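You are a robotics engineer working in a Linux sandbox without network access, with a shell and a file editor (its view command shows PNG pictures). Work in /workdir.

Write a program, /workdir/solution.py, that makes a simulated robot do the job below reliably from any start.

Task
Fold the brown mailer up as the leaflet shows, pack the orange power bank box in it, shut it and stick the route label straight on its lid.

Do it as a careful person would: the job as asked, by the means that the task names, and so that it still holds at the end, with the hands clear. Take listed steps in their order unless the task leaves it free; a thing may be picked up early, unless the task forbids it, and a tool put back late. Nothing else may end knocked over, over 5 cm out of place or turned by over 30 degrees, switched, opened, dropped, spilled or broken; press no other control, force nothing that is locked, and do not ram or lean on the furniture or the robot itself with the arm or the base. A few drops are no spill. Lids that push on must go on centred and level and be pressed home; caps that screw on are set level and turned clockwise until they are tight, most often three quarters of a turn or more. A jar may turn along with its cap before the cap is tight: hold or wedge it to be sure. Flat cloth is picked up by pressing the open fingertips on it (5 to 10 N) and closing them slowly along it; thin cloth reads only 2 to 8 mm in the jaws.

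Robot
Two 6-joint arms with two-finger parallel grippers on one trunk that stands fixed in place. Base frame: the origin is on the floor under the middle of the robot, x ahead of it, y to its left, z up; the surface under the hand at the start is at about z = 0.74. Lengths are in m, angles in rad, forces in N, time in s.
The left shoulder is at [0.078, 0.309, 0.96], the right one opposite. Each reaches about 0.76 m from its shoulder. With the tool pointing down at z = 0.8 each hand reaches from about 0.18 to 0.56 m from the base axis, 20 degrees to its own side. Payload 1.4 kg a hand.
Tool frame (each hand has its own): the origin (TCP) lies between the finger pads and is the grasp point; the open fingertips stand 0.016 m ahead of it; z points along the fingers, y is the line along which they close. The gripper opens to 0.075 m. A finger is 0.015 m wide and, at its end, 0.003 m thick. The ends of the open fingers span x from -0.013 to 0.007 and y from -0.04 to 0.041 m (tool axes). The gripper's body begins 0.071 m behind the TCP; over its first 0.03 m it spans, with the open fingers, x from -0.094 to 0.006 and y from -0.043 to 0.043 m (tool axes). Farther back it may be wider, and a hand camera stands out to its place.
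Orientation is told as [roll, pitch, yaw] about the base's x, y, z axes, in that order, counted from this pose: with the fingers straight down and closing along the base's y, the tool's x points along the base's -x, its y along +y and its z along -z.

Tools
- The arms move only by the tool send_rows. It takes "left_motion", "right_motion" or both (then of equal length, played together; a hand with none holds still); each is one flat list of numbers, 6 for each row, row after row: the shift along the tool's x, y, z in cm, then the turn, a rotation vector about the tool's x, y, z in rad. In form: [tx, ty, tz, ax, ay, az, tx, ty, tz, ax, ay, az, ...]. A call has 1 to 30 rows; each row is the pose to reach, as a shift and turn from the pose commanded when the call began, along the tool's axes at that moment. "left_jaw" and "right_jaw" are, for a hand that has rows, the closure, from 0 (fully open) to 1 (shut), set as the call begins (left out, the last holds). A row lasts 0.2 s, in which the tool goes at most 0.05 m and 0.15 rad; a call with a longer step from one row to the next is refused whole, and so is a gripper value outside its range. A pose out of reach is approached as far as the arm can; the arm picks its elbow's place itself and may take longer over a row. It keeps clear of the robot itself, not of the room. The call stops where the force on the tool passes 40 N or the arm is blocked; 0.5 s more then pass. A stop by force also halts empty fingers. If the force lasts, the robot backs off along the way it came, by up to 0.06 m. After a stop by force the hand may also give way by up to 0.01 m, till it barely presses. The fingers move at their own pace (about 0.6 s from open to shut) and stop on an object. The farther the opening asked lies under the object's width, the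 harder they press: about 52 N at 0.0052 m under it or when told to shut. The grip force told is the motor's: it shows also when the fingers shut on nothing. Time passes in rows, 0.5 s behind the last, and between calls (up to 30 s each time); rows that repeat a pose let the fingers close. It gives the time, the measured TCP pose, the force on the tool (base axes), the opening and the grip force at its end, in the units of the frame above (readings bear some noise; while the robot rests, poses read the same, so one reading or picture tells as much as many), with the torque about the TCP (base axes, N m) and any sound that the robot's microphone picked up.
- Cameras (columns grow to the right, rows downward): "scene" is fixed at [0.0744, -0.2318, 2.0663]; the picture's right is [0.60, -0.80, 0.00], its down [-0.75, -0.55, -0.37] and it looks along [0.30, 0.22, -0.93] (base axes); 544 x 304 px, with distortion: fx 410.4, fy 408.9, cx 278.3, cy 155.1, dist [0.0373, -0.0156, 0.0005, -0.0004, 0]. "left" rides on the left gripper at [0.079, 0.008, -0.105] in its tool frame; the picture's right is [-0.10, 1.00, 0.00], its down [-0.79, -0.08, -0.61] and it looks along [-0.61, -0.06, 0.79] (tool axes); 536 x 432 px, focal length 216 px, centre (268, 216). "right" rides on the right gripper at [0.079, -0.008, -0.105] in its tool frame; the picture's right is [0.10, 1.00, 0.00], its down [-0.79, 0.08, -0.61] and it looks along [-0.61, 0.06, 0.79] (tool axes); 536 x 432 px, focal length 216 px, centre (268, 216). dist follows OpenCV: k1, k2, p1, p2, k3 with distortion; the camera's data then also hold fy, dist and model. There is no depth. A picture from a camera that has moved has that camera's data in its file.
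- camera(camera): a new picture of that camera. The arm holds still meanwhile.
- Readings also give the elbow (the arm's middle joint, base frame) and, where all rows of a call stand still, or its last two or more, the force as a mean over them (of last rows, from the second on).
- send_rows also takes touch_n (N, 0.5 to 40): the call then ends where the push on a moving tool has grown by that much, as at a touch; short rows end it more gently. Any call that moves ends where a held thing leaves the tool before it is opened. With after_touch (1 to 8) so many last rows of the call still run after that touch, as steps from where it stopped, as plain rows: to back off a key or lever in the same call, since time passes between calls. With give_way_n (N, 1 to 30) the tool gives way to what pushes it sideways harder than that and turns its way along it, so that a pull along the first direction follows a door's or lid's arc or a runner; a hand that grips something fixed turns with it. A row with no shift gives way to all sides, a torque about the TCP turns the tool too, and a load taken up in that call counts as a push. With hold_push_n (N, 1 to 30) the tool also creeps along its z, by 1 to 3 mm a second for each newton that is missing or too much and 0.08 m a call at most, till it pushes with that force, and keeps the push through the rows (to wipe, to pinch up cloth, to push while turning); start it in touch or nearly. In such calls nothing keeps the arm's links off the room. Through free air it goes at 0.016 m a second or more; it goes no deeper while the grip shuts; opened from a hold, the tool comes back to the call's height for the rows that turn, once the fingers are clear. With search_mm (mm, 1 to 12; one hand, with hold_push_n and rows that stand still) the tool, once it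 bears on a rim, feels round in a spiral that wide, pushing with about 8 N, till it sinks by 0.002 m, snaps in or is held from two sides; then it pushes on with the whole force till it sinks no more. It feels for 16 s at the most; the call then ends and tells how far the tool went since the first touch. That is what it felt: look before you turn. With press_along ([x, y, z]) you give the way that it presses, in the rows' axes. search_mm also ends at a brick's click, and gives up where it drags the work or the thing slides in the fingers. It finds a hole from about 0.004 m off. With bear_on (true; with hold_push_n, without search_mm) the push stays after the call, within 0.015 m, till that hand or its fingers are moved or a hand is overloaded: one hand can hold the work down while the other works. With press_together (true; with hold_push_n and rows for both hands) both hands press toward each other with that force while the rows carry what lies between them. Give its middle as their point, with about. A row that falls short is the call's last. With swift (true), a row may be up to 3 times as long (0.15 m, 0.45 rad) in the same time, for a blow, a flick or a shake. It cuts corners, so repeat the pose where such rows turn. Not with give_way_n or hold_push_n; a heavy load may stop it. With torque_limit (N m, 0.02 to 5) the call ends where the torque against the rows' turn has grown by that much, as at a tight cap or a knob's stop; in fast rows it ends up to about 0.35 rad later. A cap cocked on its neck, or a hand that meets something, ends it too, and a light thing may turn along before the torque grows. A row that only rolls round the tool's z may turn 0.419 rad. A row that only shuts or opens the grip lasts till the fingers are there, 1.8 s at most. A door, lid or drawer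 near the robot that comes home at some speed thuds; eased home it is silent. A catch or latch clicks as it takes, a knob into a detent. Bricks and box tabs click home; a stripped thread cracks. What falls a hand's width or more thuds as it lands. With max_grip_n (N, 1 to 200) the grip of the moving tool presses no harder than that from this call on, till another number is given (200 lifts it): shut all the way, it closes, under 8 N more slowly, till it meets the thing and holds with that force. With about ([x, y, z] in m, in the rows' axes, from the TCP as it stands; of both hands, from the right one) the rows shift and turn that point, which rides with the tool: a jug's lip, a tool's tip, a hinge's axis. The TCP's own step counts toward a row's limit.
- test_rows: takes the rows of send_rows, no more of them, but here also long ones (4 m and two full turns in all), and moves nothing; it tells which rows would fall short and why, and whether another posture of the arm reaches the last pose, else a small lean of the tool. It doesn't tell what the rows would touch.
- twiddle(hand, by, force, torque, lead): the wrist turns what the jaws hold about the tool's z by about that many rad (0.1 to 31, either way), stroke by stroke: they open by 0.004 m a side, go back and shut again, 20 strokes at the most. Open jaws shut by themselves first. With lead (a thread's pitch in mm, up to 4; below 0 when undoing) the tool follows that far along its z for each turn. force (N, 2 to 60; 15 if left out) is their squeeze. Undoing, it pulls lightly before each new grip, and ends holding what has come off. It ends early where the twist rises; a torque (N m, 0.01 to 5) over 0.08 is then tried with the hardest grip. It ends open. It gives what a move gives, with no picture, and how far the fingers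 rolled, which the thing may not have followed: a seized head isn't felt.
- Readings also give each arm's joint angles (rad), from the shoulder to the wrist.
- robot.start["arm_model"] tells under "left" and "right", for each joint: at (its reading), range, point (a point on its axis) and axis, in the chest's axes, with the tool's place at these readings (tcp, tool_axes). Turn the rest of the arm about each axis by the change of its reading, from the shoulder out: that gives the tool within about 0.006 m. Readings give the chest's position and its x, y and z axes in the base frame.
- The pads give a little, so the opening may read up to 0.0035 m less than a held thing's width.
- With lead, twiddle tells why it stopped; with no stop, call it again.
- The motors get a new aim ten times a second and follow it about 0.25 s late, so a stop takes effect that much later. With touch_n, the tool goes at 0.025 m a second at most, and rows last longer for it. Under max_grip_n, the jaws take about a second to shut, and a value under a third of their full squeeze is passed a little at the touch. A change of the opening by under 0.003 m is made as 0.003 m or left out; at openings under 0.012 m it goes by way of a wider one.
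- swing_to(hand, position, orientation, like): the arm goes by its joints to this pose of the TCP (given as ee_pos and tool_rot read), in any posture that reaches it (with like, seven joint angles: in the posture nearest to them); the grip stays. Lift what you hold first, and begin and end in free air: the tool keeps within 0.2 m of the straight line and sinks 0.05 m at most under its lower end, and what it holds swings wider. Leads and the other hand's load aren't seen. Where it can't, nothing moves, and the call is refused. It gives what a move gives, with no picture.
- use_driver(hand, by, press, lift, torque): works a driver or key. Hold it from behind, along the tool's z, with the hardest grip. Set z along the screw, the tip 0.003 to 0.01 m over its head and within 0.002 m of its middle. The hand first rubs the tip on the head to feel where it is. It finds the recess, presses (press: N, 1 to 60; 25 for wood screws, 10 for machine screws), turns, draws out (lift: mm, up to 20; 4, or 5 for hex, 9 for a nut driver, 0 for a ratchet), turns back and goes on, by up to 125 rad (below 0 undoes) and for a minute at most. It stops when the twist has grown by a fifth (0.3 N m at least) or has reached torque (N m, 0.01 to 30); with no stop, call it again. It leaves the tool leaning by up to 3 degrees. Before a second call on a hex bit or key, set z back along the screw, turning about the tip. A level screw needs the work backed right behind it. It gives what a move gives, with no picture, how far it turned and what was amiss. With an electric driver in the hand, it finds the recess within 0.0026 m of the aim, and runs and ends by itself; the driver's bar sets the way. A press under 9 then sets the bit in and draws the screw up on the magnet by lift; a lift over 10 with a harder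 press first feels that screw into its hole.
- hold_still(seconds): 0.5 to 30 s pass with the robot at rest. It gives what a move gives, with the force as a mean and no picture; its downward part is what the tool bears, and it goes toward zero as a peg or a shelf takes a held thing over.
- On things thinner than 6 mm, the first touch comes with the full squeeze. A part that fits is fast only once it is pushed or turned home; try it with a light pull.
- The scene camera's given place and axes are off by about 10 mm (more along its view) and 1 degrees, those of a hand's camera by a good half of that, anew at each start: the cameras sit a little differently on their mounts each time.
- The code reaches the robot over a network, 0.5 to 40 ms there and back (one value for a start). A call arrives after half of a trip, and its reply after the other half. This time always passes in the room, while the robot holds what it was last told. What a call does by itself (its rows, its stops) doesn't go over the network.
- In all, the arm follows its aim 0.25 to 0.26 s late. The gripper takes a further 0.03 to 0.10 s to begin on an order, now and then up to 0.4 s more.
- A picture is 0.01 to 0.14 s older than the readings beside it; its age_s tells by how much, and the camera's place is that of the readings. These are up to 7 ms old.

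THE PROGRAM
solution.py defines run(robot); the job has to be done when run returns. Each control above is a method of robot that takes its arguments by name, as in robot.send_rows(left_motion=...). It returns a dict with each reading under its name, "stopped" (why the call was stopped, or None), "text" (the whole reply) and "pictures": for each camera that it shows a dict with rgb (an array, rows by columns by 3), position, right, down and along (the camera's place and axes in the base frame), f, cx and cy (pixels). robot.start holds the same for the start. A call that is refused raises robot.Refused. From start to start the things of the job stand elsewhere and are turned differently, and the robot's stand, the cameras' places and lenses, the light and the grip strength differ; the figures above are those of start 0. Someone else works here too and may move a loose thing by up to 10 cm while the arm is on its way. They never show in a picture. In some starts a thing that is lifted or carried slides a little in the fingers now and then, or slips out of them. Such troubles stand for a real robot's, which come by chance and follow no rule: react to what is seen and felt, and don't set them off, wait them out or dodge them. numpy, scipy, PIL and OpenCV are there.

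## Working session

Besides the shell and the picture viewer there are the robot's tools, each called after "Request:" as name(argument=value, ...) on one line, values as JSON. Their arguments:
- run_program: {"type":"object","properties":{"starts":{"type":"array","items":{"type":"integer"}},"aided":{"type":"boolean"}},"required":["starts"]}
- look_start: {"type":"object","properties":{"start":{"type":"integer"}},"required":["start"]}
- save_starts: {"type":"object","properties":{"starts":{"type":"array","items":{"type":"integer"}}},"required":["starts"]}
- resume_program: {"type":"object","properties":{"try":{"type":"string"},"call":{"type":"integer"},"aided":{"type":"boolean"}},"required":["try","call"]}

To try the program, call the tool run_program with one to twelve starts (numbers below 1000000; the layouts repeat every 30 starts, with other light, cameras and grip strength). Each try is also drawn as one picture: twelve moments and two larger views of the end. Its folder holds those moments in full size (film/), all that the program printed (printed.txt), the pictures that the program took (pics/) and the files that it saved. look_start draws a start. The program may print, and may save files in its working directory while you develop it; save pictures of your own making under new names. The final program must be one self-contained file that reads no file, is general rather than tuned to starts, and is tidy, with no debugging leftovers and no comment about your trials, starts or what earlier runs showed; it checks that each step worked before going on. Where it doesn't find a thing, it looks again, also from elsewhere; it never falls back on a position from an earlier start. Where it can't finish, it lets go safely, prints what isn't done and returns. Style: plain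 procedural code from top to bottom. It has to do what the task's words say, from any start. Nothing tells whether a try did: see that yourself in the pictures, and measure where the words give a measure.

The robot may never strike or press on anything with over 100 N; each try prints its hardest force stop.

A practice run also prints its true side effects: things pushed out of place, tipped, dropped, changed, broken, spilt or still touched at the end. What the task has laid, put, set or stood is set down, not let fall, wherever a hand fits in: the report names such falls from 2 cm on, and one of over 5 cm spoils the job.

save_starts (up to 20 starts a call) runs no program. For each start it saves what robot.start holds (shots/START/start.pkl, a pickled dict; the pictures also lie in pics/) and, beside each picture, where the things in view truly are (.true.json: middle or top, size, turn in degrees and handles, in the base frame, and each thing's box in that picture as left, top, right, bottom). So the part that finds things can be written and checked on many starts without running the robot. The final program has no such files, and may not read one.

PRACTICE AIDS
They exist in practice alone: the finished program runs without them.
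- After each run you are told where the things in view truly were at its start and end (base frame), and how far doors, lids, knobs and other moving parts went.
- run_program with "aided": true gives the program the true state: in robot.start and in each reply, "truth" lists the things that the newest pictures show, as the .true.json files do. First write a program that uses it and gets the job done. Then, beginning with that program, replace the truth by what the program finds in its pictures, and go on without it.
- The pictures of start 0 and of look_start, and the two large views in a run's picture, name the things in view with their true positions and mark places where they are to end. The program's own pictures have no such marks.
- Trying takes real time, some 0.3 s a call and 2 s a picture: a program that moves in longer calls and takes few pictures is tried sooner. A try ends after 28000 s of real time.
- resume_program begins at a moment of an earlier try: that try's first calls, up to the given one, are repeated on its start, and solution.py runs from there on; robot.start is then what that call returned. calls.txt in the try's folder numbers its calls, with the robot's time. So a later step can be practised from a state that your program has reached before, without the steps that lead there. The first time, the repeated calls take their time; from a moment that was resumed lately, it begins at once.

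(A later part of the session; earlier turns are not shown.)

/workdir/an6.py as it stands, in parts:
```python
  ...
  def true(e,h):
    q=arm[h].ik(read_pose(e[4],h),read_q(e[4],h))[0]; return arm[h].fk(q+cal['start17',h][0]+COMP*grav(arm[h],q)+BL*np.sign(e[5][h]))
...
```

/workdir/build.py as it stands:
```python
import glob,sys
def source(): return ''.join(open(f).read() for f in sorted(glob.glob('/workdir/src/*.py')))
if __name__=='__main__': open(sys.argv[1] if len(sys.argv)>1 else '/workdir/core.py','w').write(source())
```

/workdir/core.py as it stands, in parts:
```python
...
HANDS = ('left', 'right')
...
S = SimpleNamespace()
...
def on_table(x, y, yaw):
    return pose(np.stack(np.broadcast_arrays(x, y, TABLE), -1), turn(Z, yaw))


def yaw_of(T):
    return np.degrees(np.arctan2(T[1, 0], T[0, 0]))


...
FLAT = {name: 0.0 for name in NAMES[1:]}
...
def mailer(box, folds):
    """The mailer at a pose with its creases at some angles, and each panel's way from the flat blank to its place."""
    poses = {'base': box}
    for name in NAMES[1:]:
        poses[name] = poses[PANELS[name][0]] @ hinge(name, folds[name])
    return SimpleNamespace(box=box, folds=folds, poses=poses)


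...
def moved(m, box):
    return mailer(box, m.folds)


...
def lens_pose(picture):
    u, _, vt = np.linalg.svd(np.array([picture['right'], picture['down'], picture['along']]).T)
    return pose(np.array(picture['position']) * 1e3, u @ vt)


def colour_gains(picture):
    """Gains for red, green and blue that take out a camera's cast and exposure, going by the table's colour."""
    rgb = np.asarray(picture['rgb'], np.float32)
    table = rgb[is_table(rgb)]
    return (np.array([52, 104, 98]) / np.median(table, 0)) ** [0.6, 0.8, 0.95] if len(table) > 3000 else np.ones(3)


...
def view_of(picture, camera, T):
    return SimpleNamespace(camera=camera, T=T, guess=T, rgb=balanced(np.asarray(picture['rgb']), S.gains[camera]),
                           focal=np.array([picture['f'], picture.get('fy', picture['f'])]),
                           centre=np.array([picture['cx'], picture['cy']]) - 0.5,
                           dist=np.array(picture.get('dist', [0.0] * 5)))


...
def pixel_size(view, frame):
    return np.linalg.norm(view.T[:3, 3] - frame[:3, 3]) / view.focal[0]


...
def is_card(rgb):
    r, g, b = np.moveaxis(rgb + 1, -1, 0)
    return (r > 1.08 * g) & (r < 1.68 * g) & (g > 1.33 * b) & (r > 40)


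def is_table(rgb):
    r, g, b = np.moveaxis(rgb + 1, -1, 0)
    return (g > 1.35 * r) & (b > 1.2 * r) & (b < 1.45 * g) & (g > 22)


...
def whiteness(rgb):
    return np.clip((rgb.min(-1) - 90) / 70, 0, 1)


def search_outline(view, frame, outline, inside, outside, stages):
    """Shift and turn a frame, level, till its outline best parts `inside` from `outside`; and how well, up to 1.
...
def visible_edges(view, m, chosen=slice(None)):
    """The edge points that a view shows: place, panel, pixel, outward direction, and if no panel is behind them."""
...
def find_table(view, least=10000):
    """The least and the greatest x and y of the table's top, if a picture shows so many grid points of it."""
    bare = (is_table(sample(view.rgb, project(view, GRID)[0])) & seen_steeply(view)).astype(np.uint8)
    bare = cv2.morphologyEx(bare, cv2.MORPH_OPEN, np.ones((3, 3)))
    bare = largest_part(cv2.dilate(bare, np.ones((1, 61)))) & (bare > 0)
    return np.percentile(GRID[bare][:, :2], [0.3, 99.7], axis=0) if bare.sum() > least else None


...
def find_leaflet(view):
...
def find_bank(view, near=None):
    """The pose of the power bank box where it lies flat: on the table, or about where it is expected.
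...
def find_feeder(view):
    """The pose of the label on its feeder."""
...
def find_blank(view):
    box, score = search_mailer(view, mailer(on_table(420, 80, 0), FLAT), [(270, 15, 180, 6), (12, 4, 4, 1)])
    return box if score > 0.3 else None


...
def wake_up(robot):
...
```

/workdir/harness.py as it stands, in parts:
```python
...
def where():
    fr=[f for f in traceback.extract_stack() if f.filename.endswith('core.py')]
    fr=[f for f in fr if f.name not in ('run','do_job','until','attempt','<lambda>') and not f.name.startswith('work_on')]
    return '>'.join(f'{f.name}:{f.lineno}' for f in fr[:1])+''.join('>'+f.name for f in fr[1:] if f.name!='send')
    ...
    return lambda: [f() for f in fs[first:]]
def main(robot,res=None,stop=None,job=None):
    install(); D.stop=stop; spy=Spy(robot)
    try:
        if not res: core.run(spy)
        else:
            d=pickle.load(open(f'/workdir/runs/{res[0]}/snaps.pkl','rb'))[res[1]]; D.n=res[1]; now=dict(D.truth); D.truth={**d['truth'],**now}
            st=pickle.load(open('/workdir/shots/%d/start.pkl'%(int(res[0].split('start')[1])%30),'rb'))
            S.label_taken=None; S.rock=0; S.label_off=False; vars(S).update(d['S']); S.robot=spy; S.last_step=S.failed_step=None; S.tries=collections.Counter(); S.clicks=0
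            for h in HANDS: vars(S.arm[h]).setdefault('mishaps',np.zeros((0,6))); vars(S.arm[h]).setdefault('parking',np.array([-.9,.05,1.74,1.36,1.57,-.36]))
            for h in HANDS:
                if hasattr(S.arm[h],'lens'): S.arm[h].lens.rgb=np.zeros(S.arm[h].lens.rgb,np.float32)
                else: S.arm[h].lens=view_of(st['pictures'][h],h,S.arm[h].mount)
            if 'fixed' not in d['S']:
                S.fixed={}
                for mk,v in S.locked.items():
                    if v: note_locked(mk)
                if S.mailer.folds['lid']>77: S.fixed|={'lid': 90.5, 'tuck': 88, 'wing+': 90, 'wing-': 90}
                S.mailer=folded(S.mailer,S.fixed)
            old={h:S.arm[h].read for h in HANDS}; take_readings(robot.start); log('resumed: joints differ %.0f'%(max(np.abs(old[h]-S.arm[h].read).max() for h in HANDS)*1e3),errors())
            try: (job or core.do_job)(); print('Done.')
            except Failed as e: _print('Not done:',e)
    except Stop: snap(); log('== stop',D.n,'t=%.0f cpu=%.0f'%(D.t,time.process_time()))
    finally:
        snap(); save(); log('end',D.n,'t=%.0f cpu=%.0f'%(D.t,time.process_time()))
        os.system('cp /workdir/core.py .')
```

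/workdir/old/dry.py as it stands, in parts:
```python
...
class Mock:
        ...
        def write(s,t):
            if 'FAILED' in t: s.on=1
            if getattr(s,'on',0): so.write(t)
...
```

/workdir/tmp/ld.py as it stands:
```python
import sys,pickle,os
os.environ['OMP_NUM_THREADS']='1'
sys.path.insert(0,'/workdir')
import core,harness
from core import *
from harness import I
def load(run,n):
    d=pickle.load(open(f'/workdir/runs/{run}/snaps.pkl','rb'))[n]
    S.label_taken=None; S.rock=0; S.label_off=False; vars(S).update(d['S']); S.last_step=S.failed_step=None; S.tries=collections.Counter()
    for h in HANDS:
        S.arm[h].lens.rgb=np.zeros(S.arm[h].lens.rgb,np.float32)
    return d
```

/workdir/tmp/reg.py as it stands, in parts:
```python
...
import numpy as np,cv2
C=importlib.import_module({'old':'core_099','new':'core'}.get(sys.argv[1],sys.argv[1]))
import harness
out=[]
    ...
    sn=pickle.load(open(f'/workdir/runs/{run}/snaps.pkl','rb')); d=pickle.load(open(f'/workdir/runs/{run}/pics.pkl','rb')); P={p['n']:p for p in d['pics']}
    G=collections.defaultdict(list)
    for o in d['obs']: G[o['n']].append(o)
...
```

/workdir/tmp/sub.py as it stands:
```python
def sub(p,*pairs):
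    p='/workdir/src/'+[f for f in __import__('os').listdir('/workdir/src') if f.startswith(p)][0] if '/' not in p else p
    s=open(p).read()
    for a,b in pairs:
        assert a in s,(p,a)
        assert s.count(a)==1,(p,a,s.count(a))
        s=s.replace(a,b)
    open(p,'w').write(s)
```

```bash
cd /workdir && python - <<'E'
s=open('harness.py').read()
s=s.replace("def main(robot,","""def gains_of(run):
    P=pickle.load(open(f'/workdir/runs/{run}/pics.pkl','rb'))['pics']
    G={c:[colour_gains(dict(rgb=cv2.imdecode(p['picture']['rgb'],1))) for p in P if p['camera']==c][:4] for c in ('scene',)+tuple(HANDS)}
    return {c:np.median(g,0) if g else np.ones(3) for c,g in G.items()}
def main(robot,""")
s=s.replace("            for h in HANDS: vars(S.arm[h]).setdefault('mishaps'","            if 'gains' not in d['S']: S.gains=gains_of(res[0])\n            for h in HANDS: vars(S.arm[h]).setdefault('mishaps'")
open('harness.py','w').write(s)
s=open('tmp/ld.py').read()
s=s.replace("def load(run,n):","G={}\ndef load(run,n):").replace("    for h in HANDS:\n","    if 'gains' not in d['S']:\n        if run not in G: G[run]=harness.gains_of(run)\n        S.gains=G[run]\n    for h in HANDS:\n")
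open('tmp/ld.py','w').write(s)
s=open('tmp/reg.py').read()
s=s.replace("'old':'core_099'","'old':'core_105'").replace("    G=collections","    C.S.gains=harness.gains_of(run)\n    G=collections")
open('tmp/reg.py','w').write(s)
E
cat > tmp/t_find.py <<'E'
# finders on saved starts: t_find.py old|new
import sys,pickle,json,glob,importlib,os
os.environ['OMP_NUM_THREADS']='1'
sys.path[:0]=['/workdir','/workdir/tmp']
import numpy as np
C=importlib.import_module({'old':'core_105','new':'core'}[sys.argv[1]]); S=C.S
class R: pass
for d in sys.argv[2:] or sorted(os.listdir('shots')):
    r=R(); r.start=pickle.load(open(f'shots/{d}/start.pkl','rb')); C.wake_up(r)
    tr={t['name']:t for c in ('left','right','scene') for t in json.load(open(f'shots/{d}/pics/000_{c}.true.json'))['things']}
    v=C.view_of(r.start['pictures']['scene'],'scene',S.scene)
    S.edges=C.find_table(v)
    if S.edges is None: print(d,'no table'); continue
    L=C.find_leaflet(v); F=C.find_feeder(v); B=C.find_blank(v)
    if L is not None: S.things['leaflet']=(L@C.LEAFLET_AT,C.LEAFLET)
    if F is not None: S.things['feeder']=(F@C.FEEDER_AT,C.FEEDER)
    if B is not None: S.mailer=C.mailer(B,C.FLAT)
    K=C.find_bank(v); out=[]
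    for T,n in ((F,'route label'),(B,'brown mailer'),(K,'orange power bank box')):
        if T is None: out.append(n[:6]+':None')
        elif n in tr:
            e=np.linalg.norm(T[:2,3]-np.array(tr[n]['centre'][:2])*1e3)
            if e>55: out.append(n[:6]+':%.0f'%e)
    if L is None: out.append('leaflet:None')
    if out: print(d,*out,flush=True)
E
(python tmp/t_find.py old > tmp/o1.txt 2>&1 &  python tmp/t_find.py new > tmp/o2.txt 2>&1; wait); paste tmp/o1.txt tmp/o2.txt | column -t -s$'\t'
```

```text
bash: column: command not found
```

```bash
cd /workdir && pr -m -t -w 130 tmp/o1.txt tmp/o2.txt
```

```text
102 route :None							 102 route :None
103 route :None							 103 route :None
104 route :None							 104 route :None
106 orange:None							 106 orange:None
108 orange:None							 108 orange:None
109 orange:None							 109 orange:None
14 orange:None							 14 orange:None
15 orange:None							 15 orange:None
154 route :None							 154 route :None
155 brown :None orange:None					 156 orange:None
156 orange:None							 157 orange:None
157 orange:None							 16 orange:None
16 orange:None							 162 brown :None orange:None
162 brown :None orange:None					 164 route :None
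164 route :489							 169 orange:None
168 orange:None							 172 orange:None
169 orange:None							 173 orange:None
170 route :None brown :None orange:None				 175 orange:None
172 orange:None							 176 route :None
173 orange:None							 177 route :112
175 orange:None							 18 route :None
176 route :None							 186 route :None
177 route :111							 187 orange:None
179 orange:None							 189 orange:None
18 route :None							 19 orange:None
180 brown :None orange:None					 193 orange:None
182 orange:None leaflet:None					 198 orange:None
184 route :None							 22 orange:None
186 route :None							 25 orange:None
187 route :None orange:None					 26 route :None
189 orange:None							 27 route :None
19 orange:None							 29 orange:None
192 route :None							 500002 orange:None
193 route :None brown :None orange:None				 500004 route :None
198 orange:None							 500005 orange:None
22 orange:None							 500009 orange:64
25 orange:None							 8 orange:None
26 route :None							 90013 orange:None
27 route :None							 90014 route :None
29 orange:None							 90016 orange:None
3 route :None							 90017 brown :None orange:None leaflet:None
500002 orange:None						 90019 route :None leaflet:None
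500004 route :None						 
500005 orange:None						 
500009 orange:64						 
8 orange:None							 
90013 orange:None						 
90014 route :None						 
90016 orange:None						 
90017 route :None brown :None orange:None			 
90019 route :None						 
```

```bash
cd /workdir && cat > tmp/t_mask.py <<'E'
import sys,pickle,glob,numpy as np
sys.path.insert(0,'/workdir')
from core import *
class R: pass
rows=[]
for a in sys.argv[1:]:
    d,cam=(a.split(':')+['scene'])[:2]
    r=R(); r.start=pickle.load(open(f'shots/{d}/start.pkl','rb')); wake_up(r); p=r.start['pictures'][cam]
    v=view_of(p,cam,lens_pose(p)); print(a,S.gains[cam].round(2).tolist())
    m=np.zeros(v.rgb.shape); m[is_card(v.rgb)]=(255,160,0); m[is_table(v.rgb)]=(0,120,120); m=np.maximum(m,255*(whiteness(v.rgb)*~is_card(v.rgb))[...,None])
    rows.append(cv2.resize(np.hstack([p['rgb'],v.rgb.clip(0,255),m]).astype(np.uint8),(1500,280)))
cv2.imwrite('tmp/a.png',np.vstack(rows)[...,::-1])
E
python tmp/t_mask.py 90017 90019 177 500010:left
```

```text
90017 [0.63, 0.57, 0.5]
90019 [0.91, 0.88, 0.87]
177 [1.09, 1.12, 1.21]
500010:left [0.69, 0.67, 0.64]
```

View /workdir/tmp/a.png

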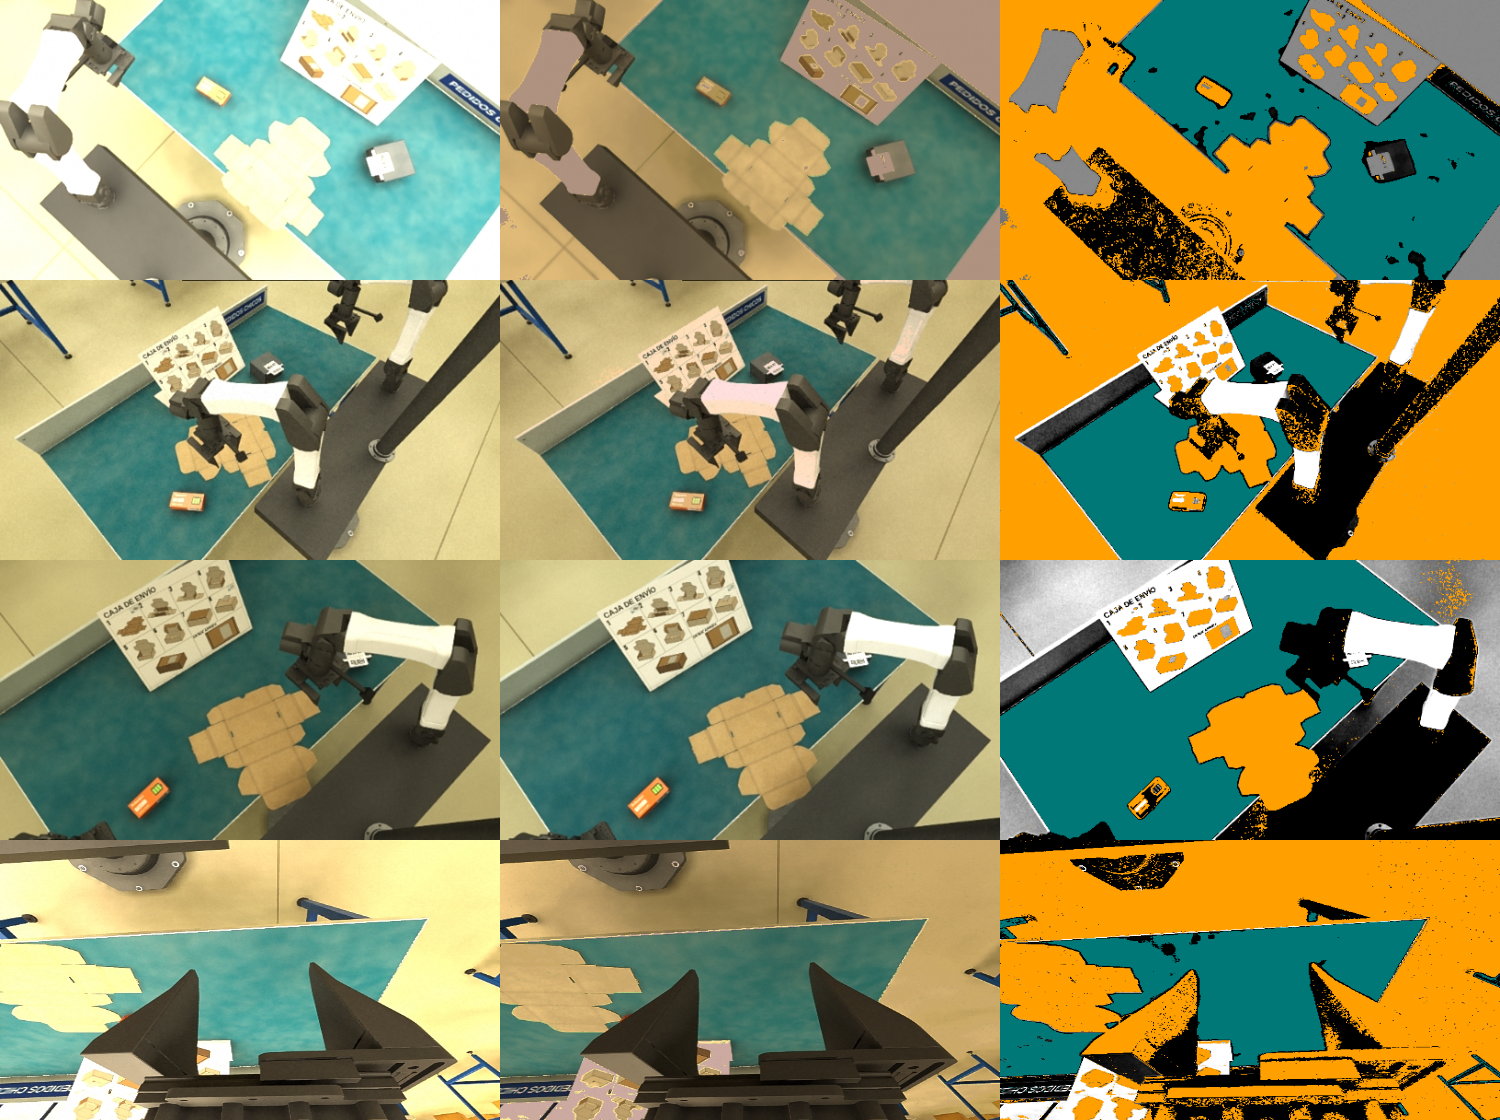

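```bash
cd /workdir && PYTHONPATH=tmp python - <<'E'
from sub import sub
sub('d_',('''    """Gains for red, green and blue that take out a camera's cast and exposure, going by the table's colour."""
    rgb = np.asarray(picture['rgb'], np.float32)
    table = rgb[is_table(rgb)]
    return (np.array([52, 104, 98]) / np.median(table, 0)) ** [0.6, 0.8, 0.95] if len(table) > 3000 else np.ones(3)
''','''    """Gains for red, green and blue that take out a camera's cold cast or overexposure, going by the table's colour."""
    rgb = np.asarray(picture['rgb'], np.float32)
    r, g, b = np.median(np.r_[rgb[is_table(rgb)], [[52, 104, 98]] * 1000], 0)
    return np.array([max(1, g / r / 1.95) ** 0.6, 1, min(1, g / b / 1.04)]) * min(1, 125 / g)
'''),('''    g = np.where((raw[..., 1] > 248) & (raw[..., 2] < 243) & (b < 160), np.maximum(g, 1.55 * b), g)
    return np.dstack([np.where(raw[..., 0] > 250, np.maximum(r, 1.2 * g), r), g, b]).astype(np.float32)
''','''    g = np.where((raw[..., 1] > 248) & (b < 170), np.maximum(g, 1.55 * b), g)
    r = np.where((raw[..., 0] > 250) & (b < 170), np.maximum(r, 1.2 * g), r)
    return np.where(raw.min(-1, keepdims=True) > 243, raw, np.dstack([r, g, b])).astype(np.float32)
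'''))
E
python build.py; python tmp/t_mask.py 90017 90019 170 500010:left 101:left; python tmp/t_find.py new > tmp/o2.txt; diff tmp/o1.txt tmp/o2.txt | grep '^[<>]'; python tmp/t_col2.py | grep -v "^      ('[0-9]*', .*0\.[789][0-9]*))$" | head -40
```

```text
90017 [0.6, 0.6, 0.6]
90019 [1.02, 1.0, 1.0]
170 [1.08, 1.0, 0.95]
500010:left [0.73, 0.73, 0.73]
101:left [1.09, 1.0, 0.92]
< 155 brown :None orange:None
< 170 route :None brown :None orange:None
> 170 brown :None orange:None
< 177 route :111
< 179 orange:None
> 177 route :114
< 180 brown :None orange:None
< 184 route :None
< 193 route :None brown :None orange:None
> 193 orange:None
< 3 route :None
< 90017 route :None brown :None orange:None
scene 110
   r [157.23 167.6  179.69 203.61 232.71 249.02 268.36]
   r/g [1.   1.11 1.16 1.2  1.25 1.27 1.48]
   g/b [1.14 1.47 1.52 1.61 1.7  1.76 1.81]
   tab g/r [1.6  1.83 1.87 2.   2.09 2.17 2.41]
   tab g/b [0.93 0.97 1.01 1.06 1.11 1.13 1.2 ]
   tab g [ 79.1   82.29  86.91 102.54 123.14 130.07 203.12]
      ('155', array([162.11, 154.3 , 101.56], dtype=float32), array([38.09, 91.8 , 94.73], dtype=float32), np.float64(0.0028334345274235984))
      ('170', array([207.03, 201.17, 139.65], dtype=float32), array([ 54.69, 122.07, 124.02], dtype=float32), np.float64(0.0))
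      ('90017', array([249.02, 249.02, 217.77], dtype=float32), array([110.35, 203.12, 198.24], dtype=float32), np.float64(0.0))
left 110
   r [151.23 157.97 169.69 199.94 229.26 242.73 298.08]
   r/g [1.07 1.12 1.15 1.2  1.26 1.28 1.29]
   g/b [1.44 1.5  1.54 1.64 1.71 1.74 1.76]
   tab g/r [1.77 1.84 1.88 2.   2.15 2.26 2.41]
   tab g/b [0.96 0.99 1.03 1.07 1.12 1.14 1.16]
   tab g [ 69.44  74.82  80.56  95.37 113.98 123.75 159.26]
      ('101', array([185.56, 173.15, 120.19], dtype=float32), array([ 47.32, 105.56, 108.36], dtype=float32), np.float64(0.1604847051869366))
      ('106', array([211.53, 197.22, 131.12], dtype=float32), array([ 56.59, 120.37, 116.55], dtype=float32), np.float64(0.26974156496769564))
right 110
   r [158.91 177.85 186.82 208.33 230.91 245.78 265.12]
   r/g [1.12 1.15 1.16 1.21 1.24 1.26 1.3 ]
   g/b [1.45 1.5  1.54 1.61 1.68 1.71 1.78]
   tab g/r [1.79 1.84 1.87 1.98 2.1  2.15 2.23]
   tab g/b [0.98 0.99 1.02 1.06 1.09 1.11 1.13]
   tab g [ 66.86  83.59  88.18 101.74 115.41 124.48 136.63]
r/g [0.43 0.18] 0.5019798 sd 0.037 0.03 [0.97 1.13 1.14 1.2  1.26 1.28 1.35]
r/g [ 0.62  0.18 -0.2 ] 0.5019798 sd 0.037 0.019 [1.09 1.15 1.16 1.2  1.24 1.25 1.29]
b/g [ 1.   -0.48] 0.94163454 sd 0.045 0.028 [0.59 0.59 0.6  0.62 0.65 0.66 0.84]
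b/g [ 0.97 -0.48  0.16] 0.94163454 sd 0.045 0.019 [0.59 0.6  0.6  0.62 0.64 0.65 0.75]
```

View /workdir/tmp/a.png

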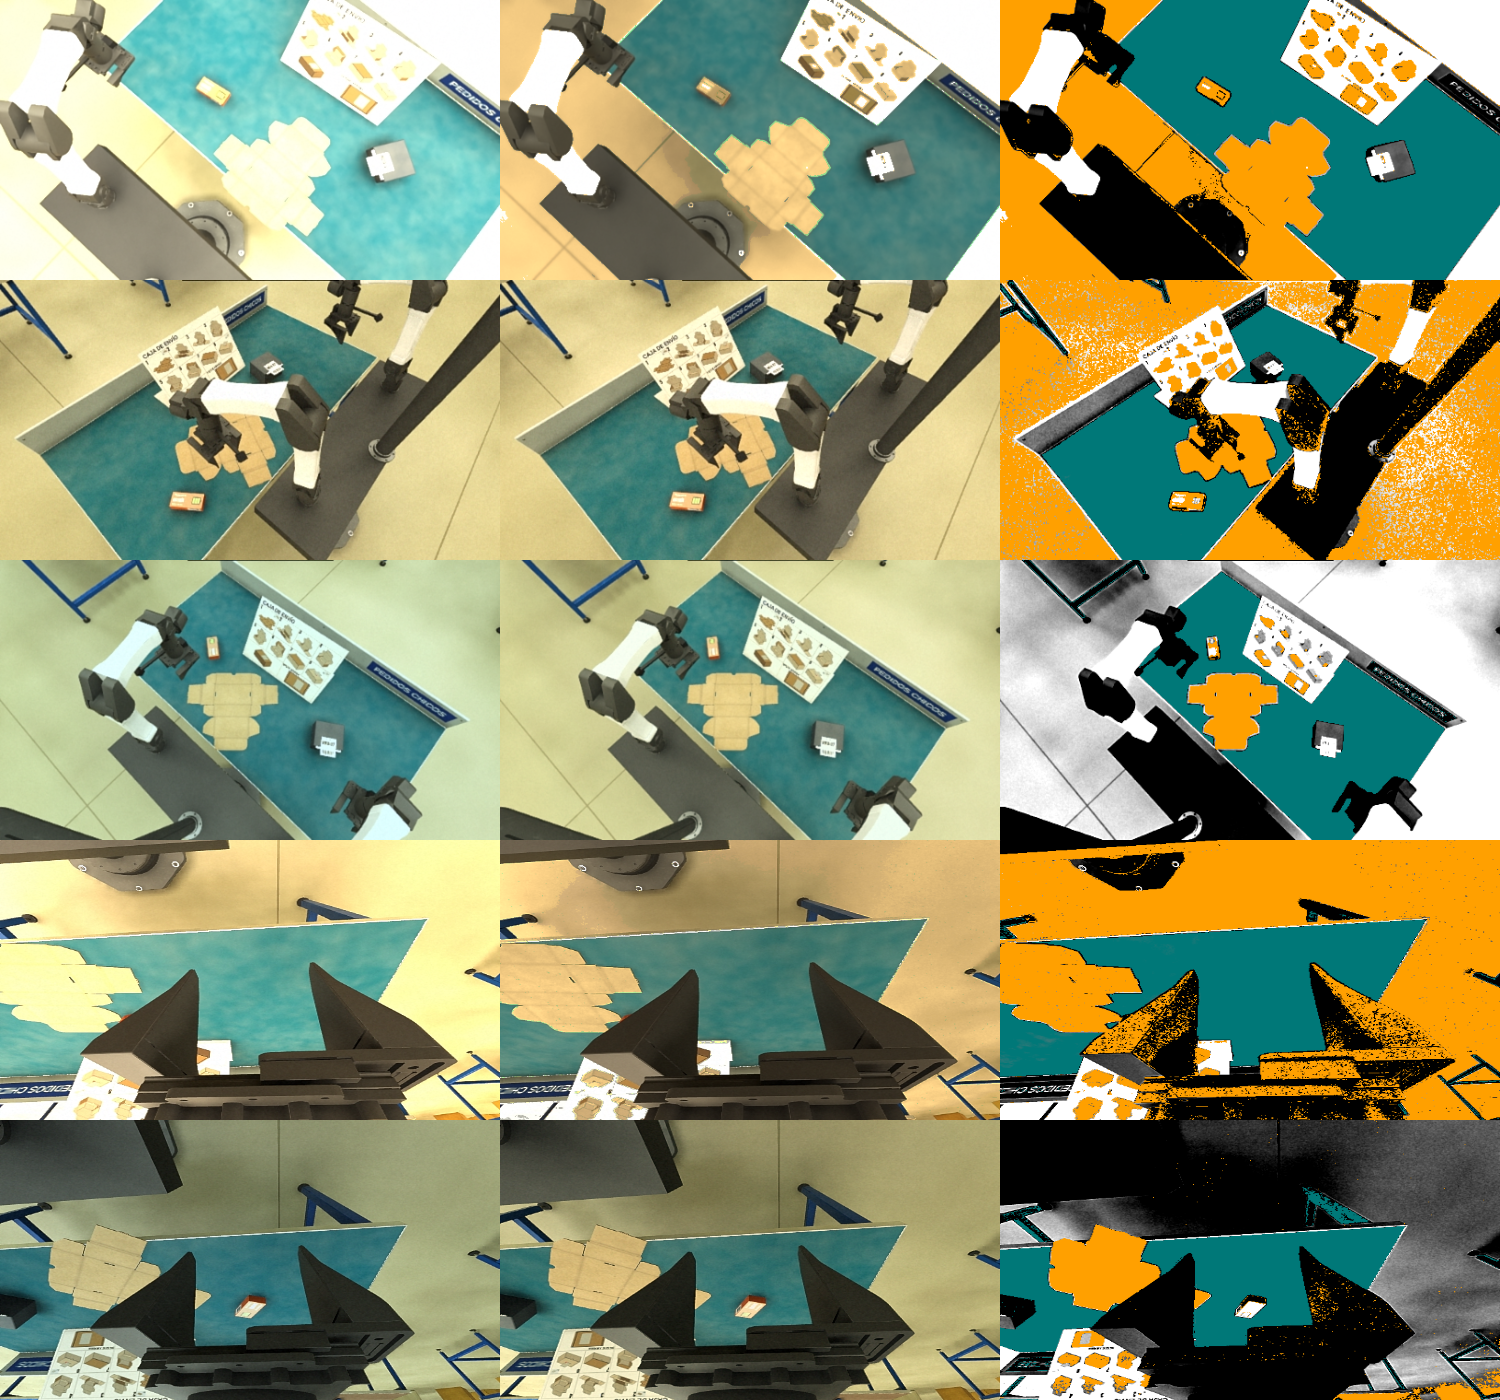

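```bash
cd /workdir && cat > tmp/t_blank.py <<'E'
import sys,pickle,json,glob,os
os.environ['OMP_NUM_THREADS']='1'
sys.path[:0]=['/workdir','/workdir/tmp']
import numpy as np, core as C
from core import *
class R: pass
def variant(view,m,stages,k):
    def outline(box):
        edges = visible_edges(view, moved(m, box), slice(None, None, 3))
        return edges.points[edges.clear], edges.outward[edges.clear]
    card = is_card(view.rgb); table=is_table(view.rgb)
    if k==1: card=(cv2.dilate(card.astype(np.uint8),np.ones((3,3)))>0)&~table
    return search_outline(view, m.box, outline, card, table + 0.3 * ~card, stages)
rows=[]
for d in sys.argv[1:] or sorted(os.listdir('shots')):
    r=R(); r.start=pickle.load(open(f'shots/{d}/start.pkl','rb')); wake_up(r)
    tr={t['name']:t for c in ('left','right','scene') for t in json.load(open(f'shots/{d}/pics/000_{c}.true.json'))['things']}['brown mailer']
    v=view_of(r.start['pictures']['scene'],'scene',S.scene); o=[]
    for k in (0,1):
        B,s=variant(v,mailer(on_table(420, 80, 0), FLAT), [(270, 15, 180, 6), (12, 4, 4, 1)],k)
        o+=[s,np.linalg.norm(B[:2,3]-np.array(tr['centre'][:2])*1e3),(yaw_of(B)-tr['yaw']+180)%360-180]
    rows.append(o)
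    if min(o[0],o[3])<.42 or max(o[1],o[4])>50: print(d,np.round(o,2).tolist(),'px %.1f'%pixel_size(v,B),flush=True)
print(np.percentile(rows,[0,10,50,90,100],axis=0).round(2))
E
time python tmp/t_blank.py
```

```text
0 [0.35, 32.31, -1.0, 0.63, 36.06, -2.0] px 3.4
12 [0.32, 12.21, 0.0, 0.42, 14.32, 0.0] px 4.1
162 [0.29, 14.32, 0.0, 0.37, 19.31, 1.0] px 4.4
170 [0.26, 46.23, 1.0, 0.72, 40.61, 2.0] px 4.3
174 [0.33, 4.12, 0.0, 0.41, 5.0, 1.0] px 3.2
180 [0.42, 9.9, 0.0, 0.9, 9.9, 0.0] px 2.8
182 [0.34, 20.62, 1.0, 0.44, 16.28, 1.0] px 2.8
191 [0.55, 47.01, 1.0, 0.63, 52.33, 0.0] px 3.6
195 [0.38, 8.54, 1.0, 0.83, 4.12, 1.0] px 3.6
4 [0.39, 2.24, 1.0, 0.46, 2.24, 1.0] px 3.5
5 [0.39, 32.76, 0.0, 0.43, 35.81, -1.0] px 3.7
500007 [0.35, 20.62, 0.0, 0.49, 16.76, -1.0] px 3.5
500009 [0.38, 41.01, -1.0, 0.44, 38.95, 0.0] px 2.4
90014 [0.3, 48.76, 0.0, 0.35, 50.7, -2.0] px 3.4
90018 [0.41, 10.44, 0.0, 0.48, 6.71, 0.0] px 4.0
[[ 0.26  1.41 -2.    0.35  1.41 -2.  ]
 [ 0.39  7.96 -1.    0.52  5.35 -1.  ]
 [ 0.55 16.87  0.    0.67 16.87  0.  ]
 [ 0.72 32.21  1.    0.94 31.18  1.  ]
 [ 0.88 48.76  2.    1.07 52.33  2.  ]]
real	6m15.468s
user	5m56.459s
sys	0m18.597s
```

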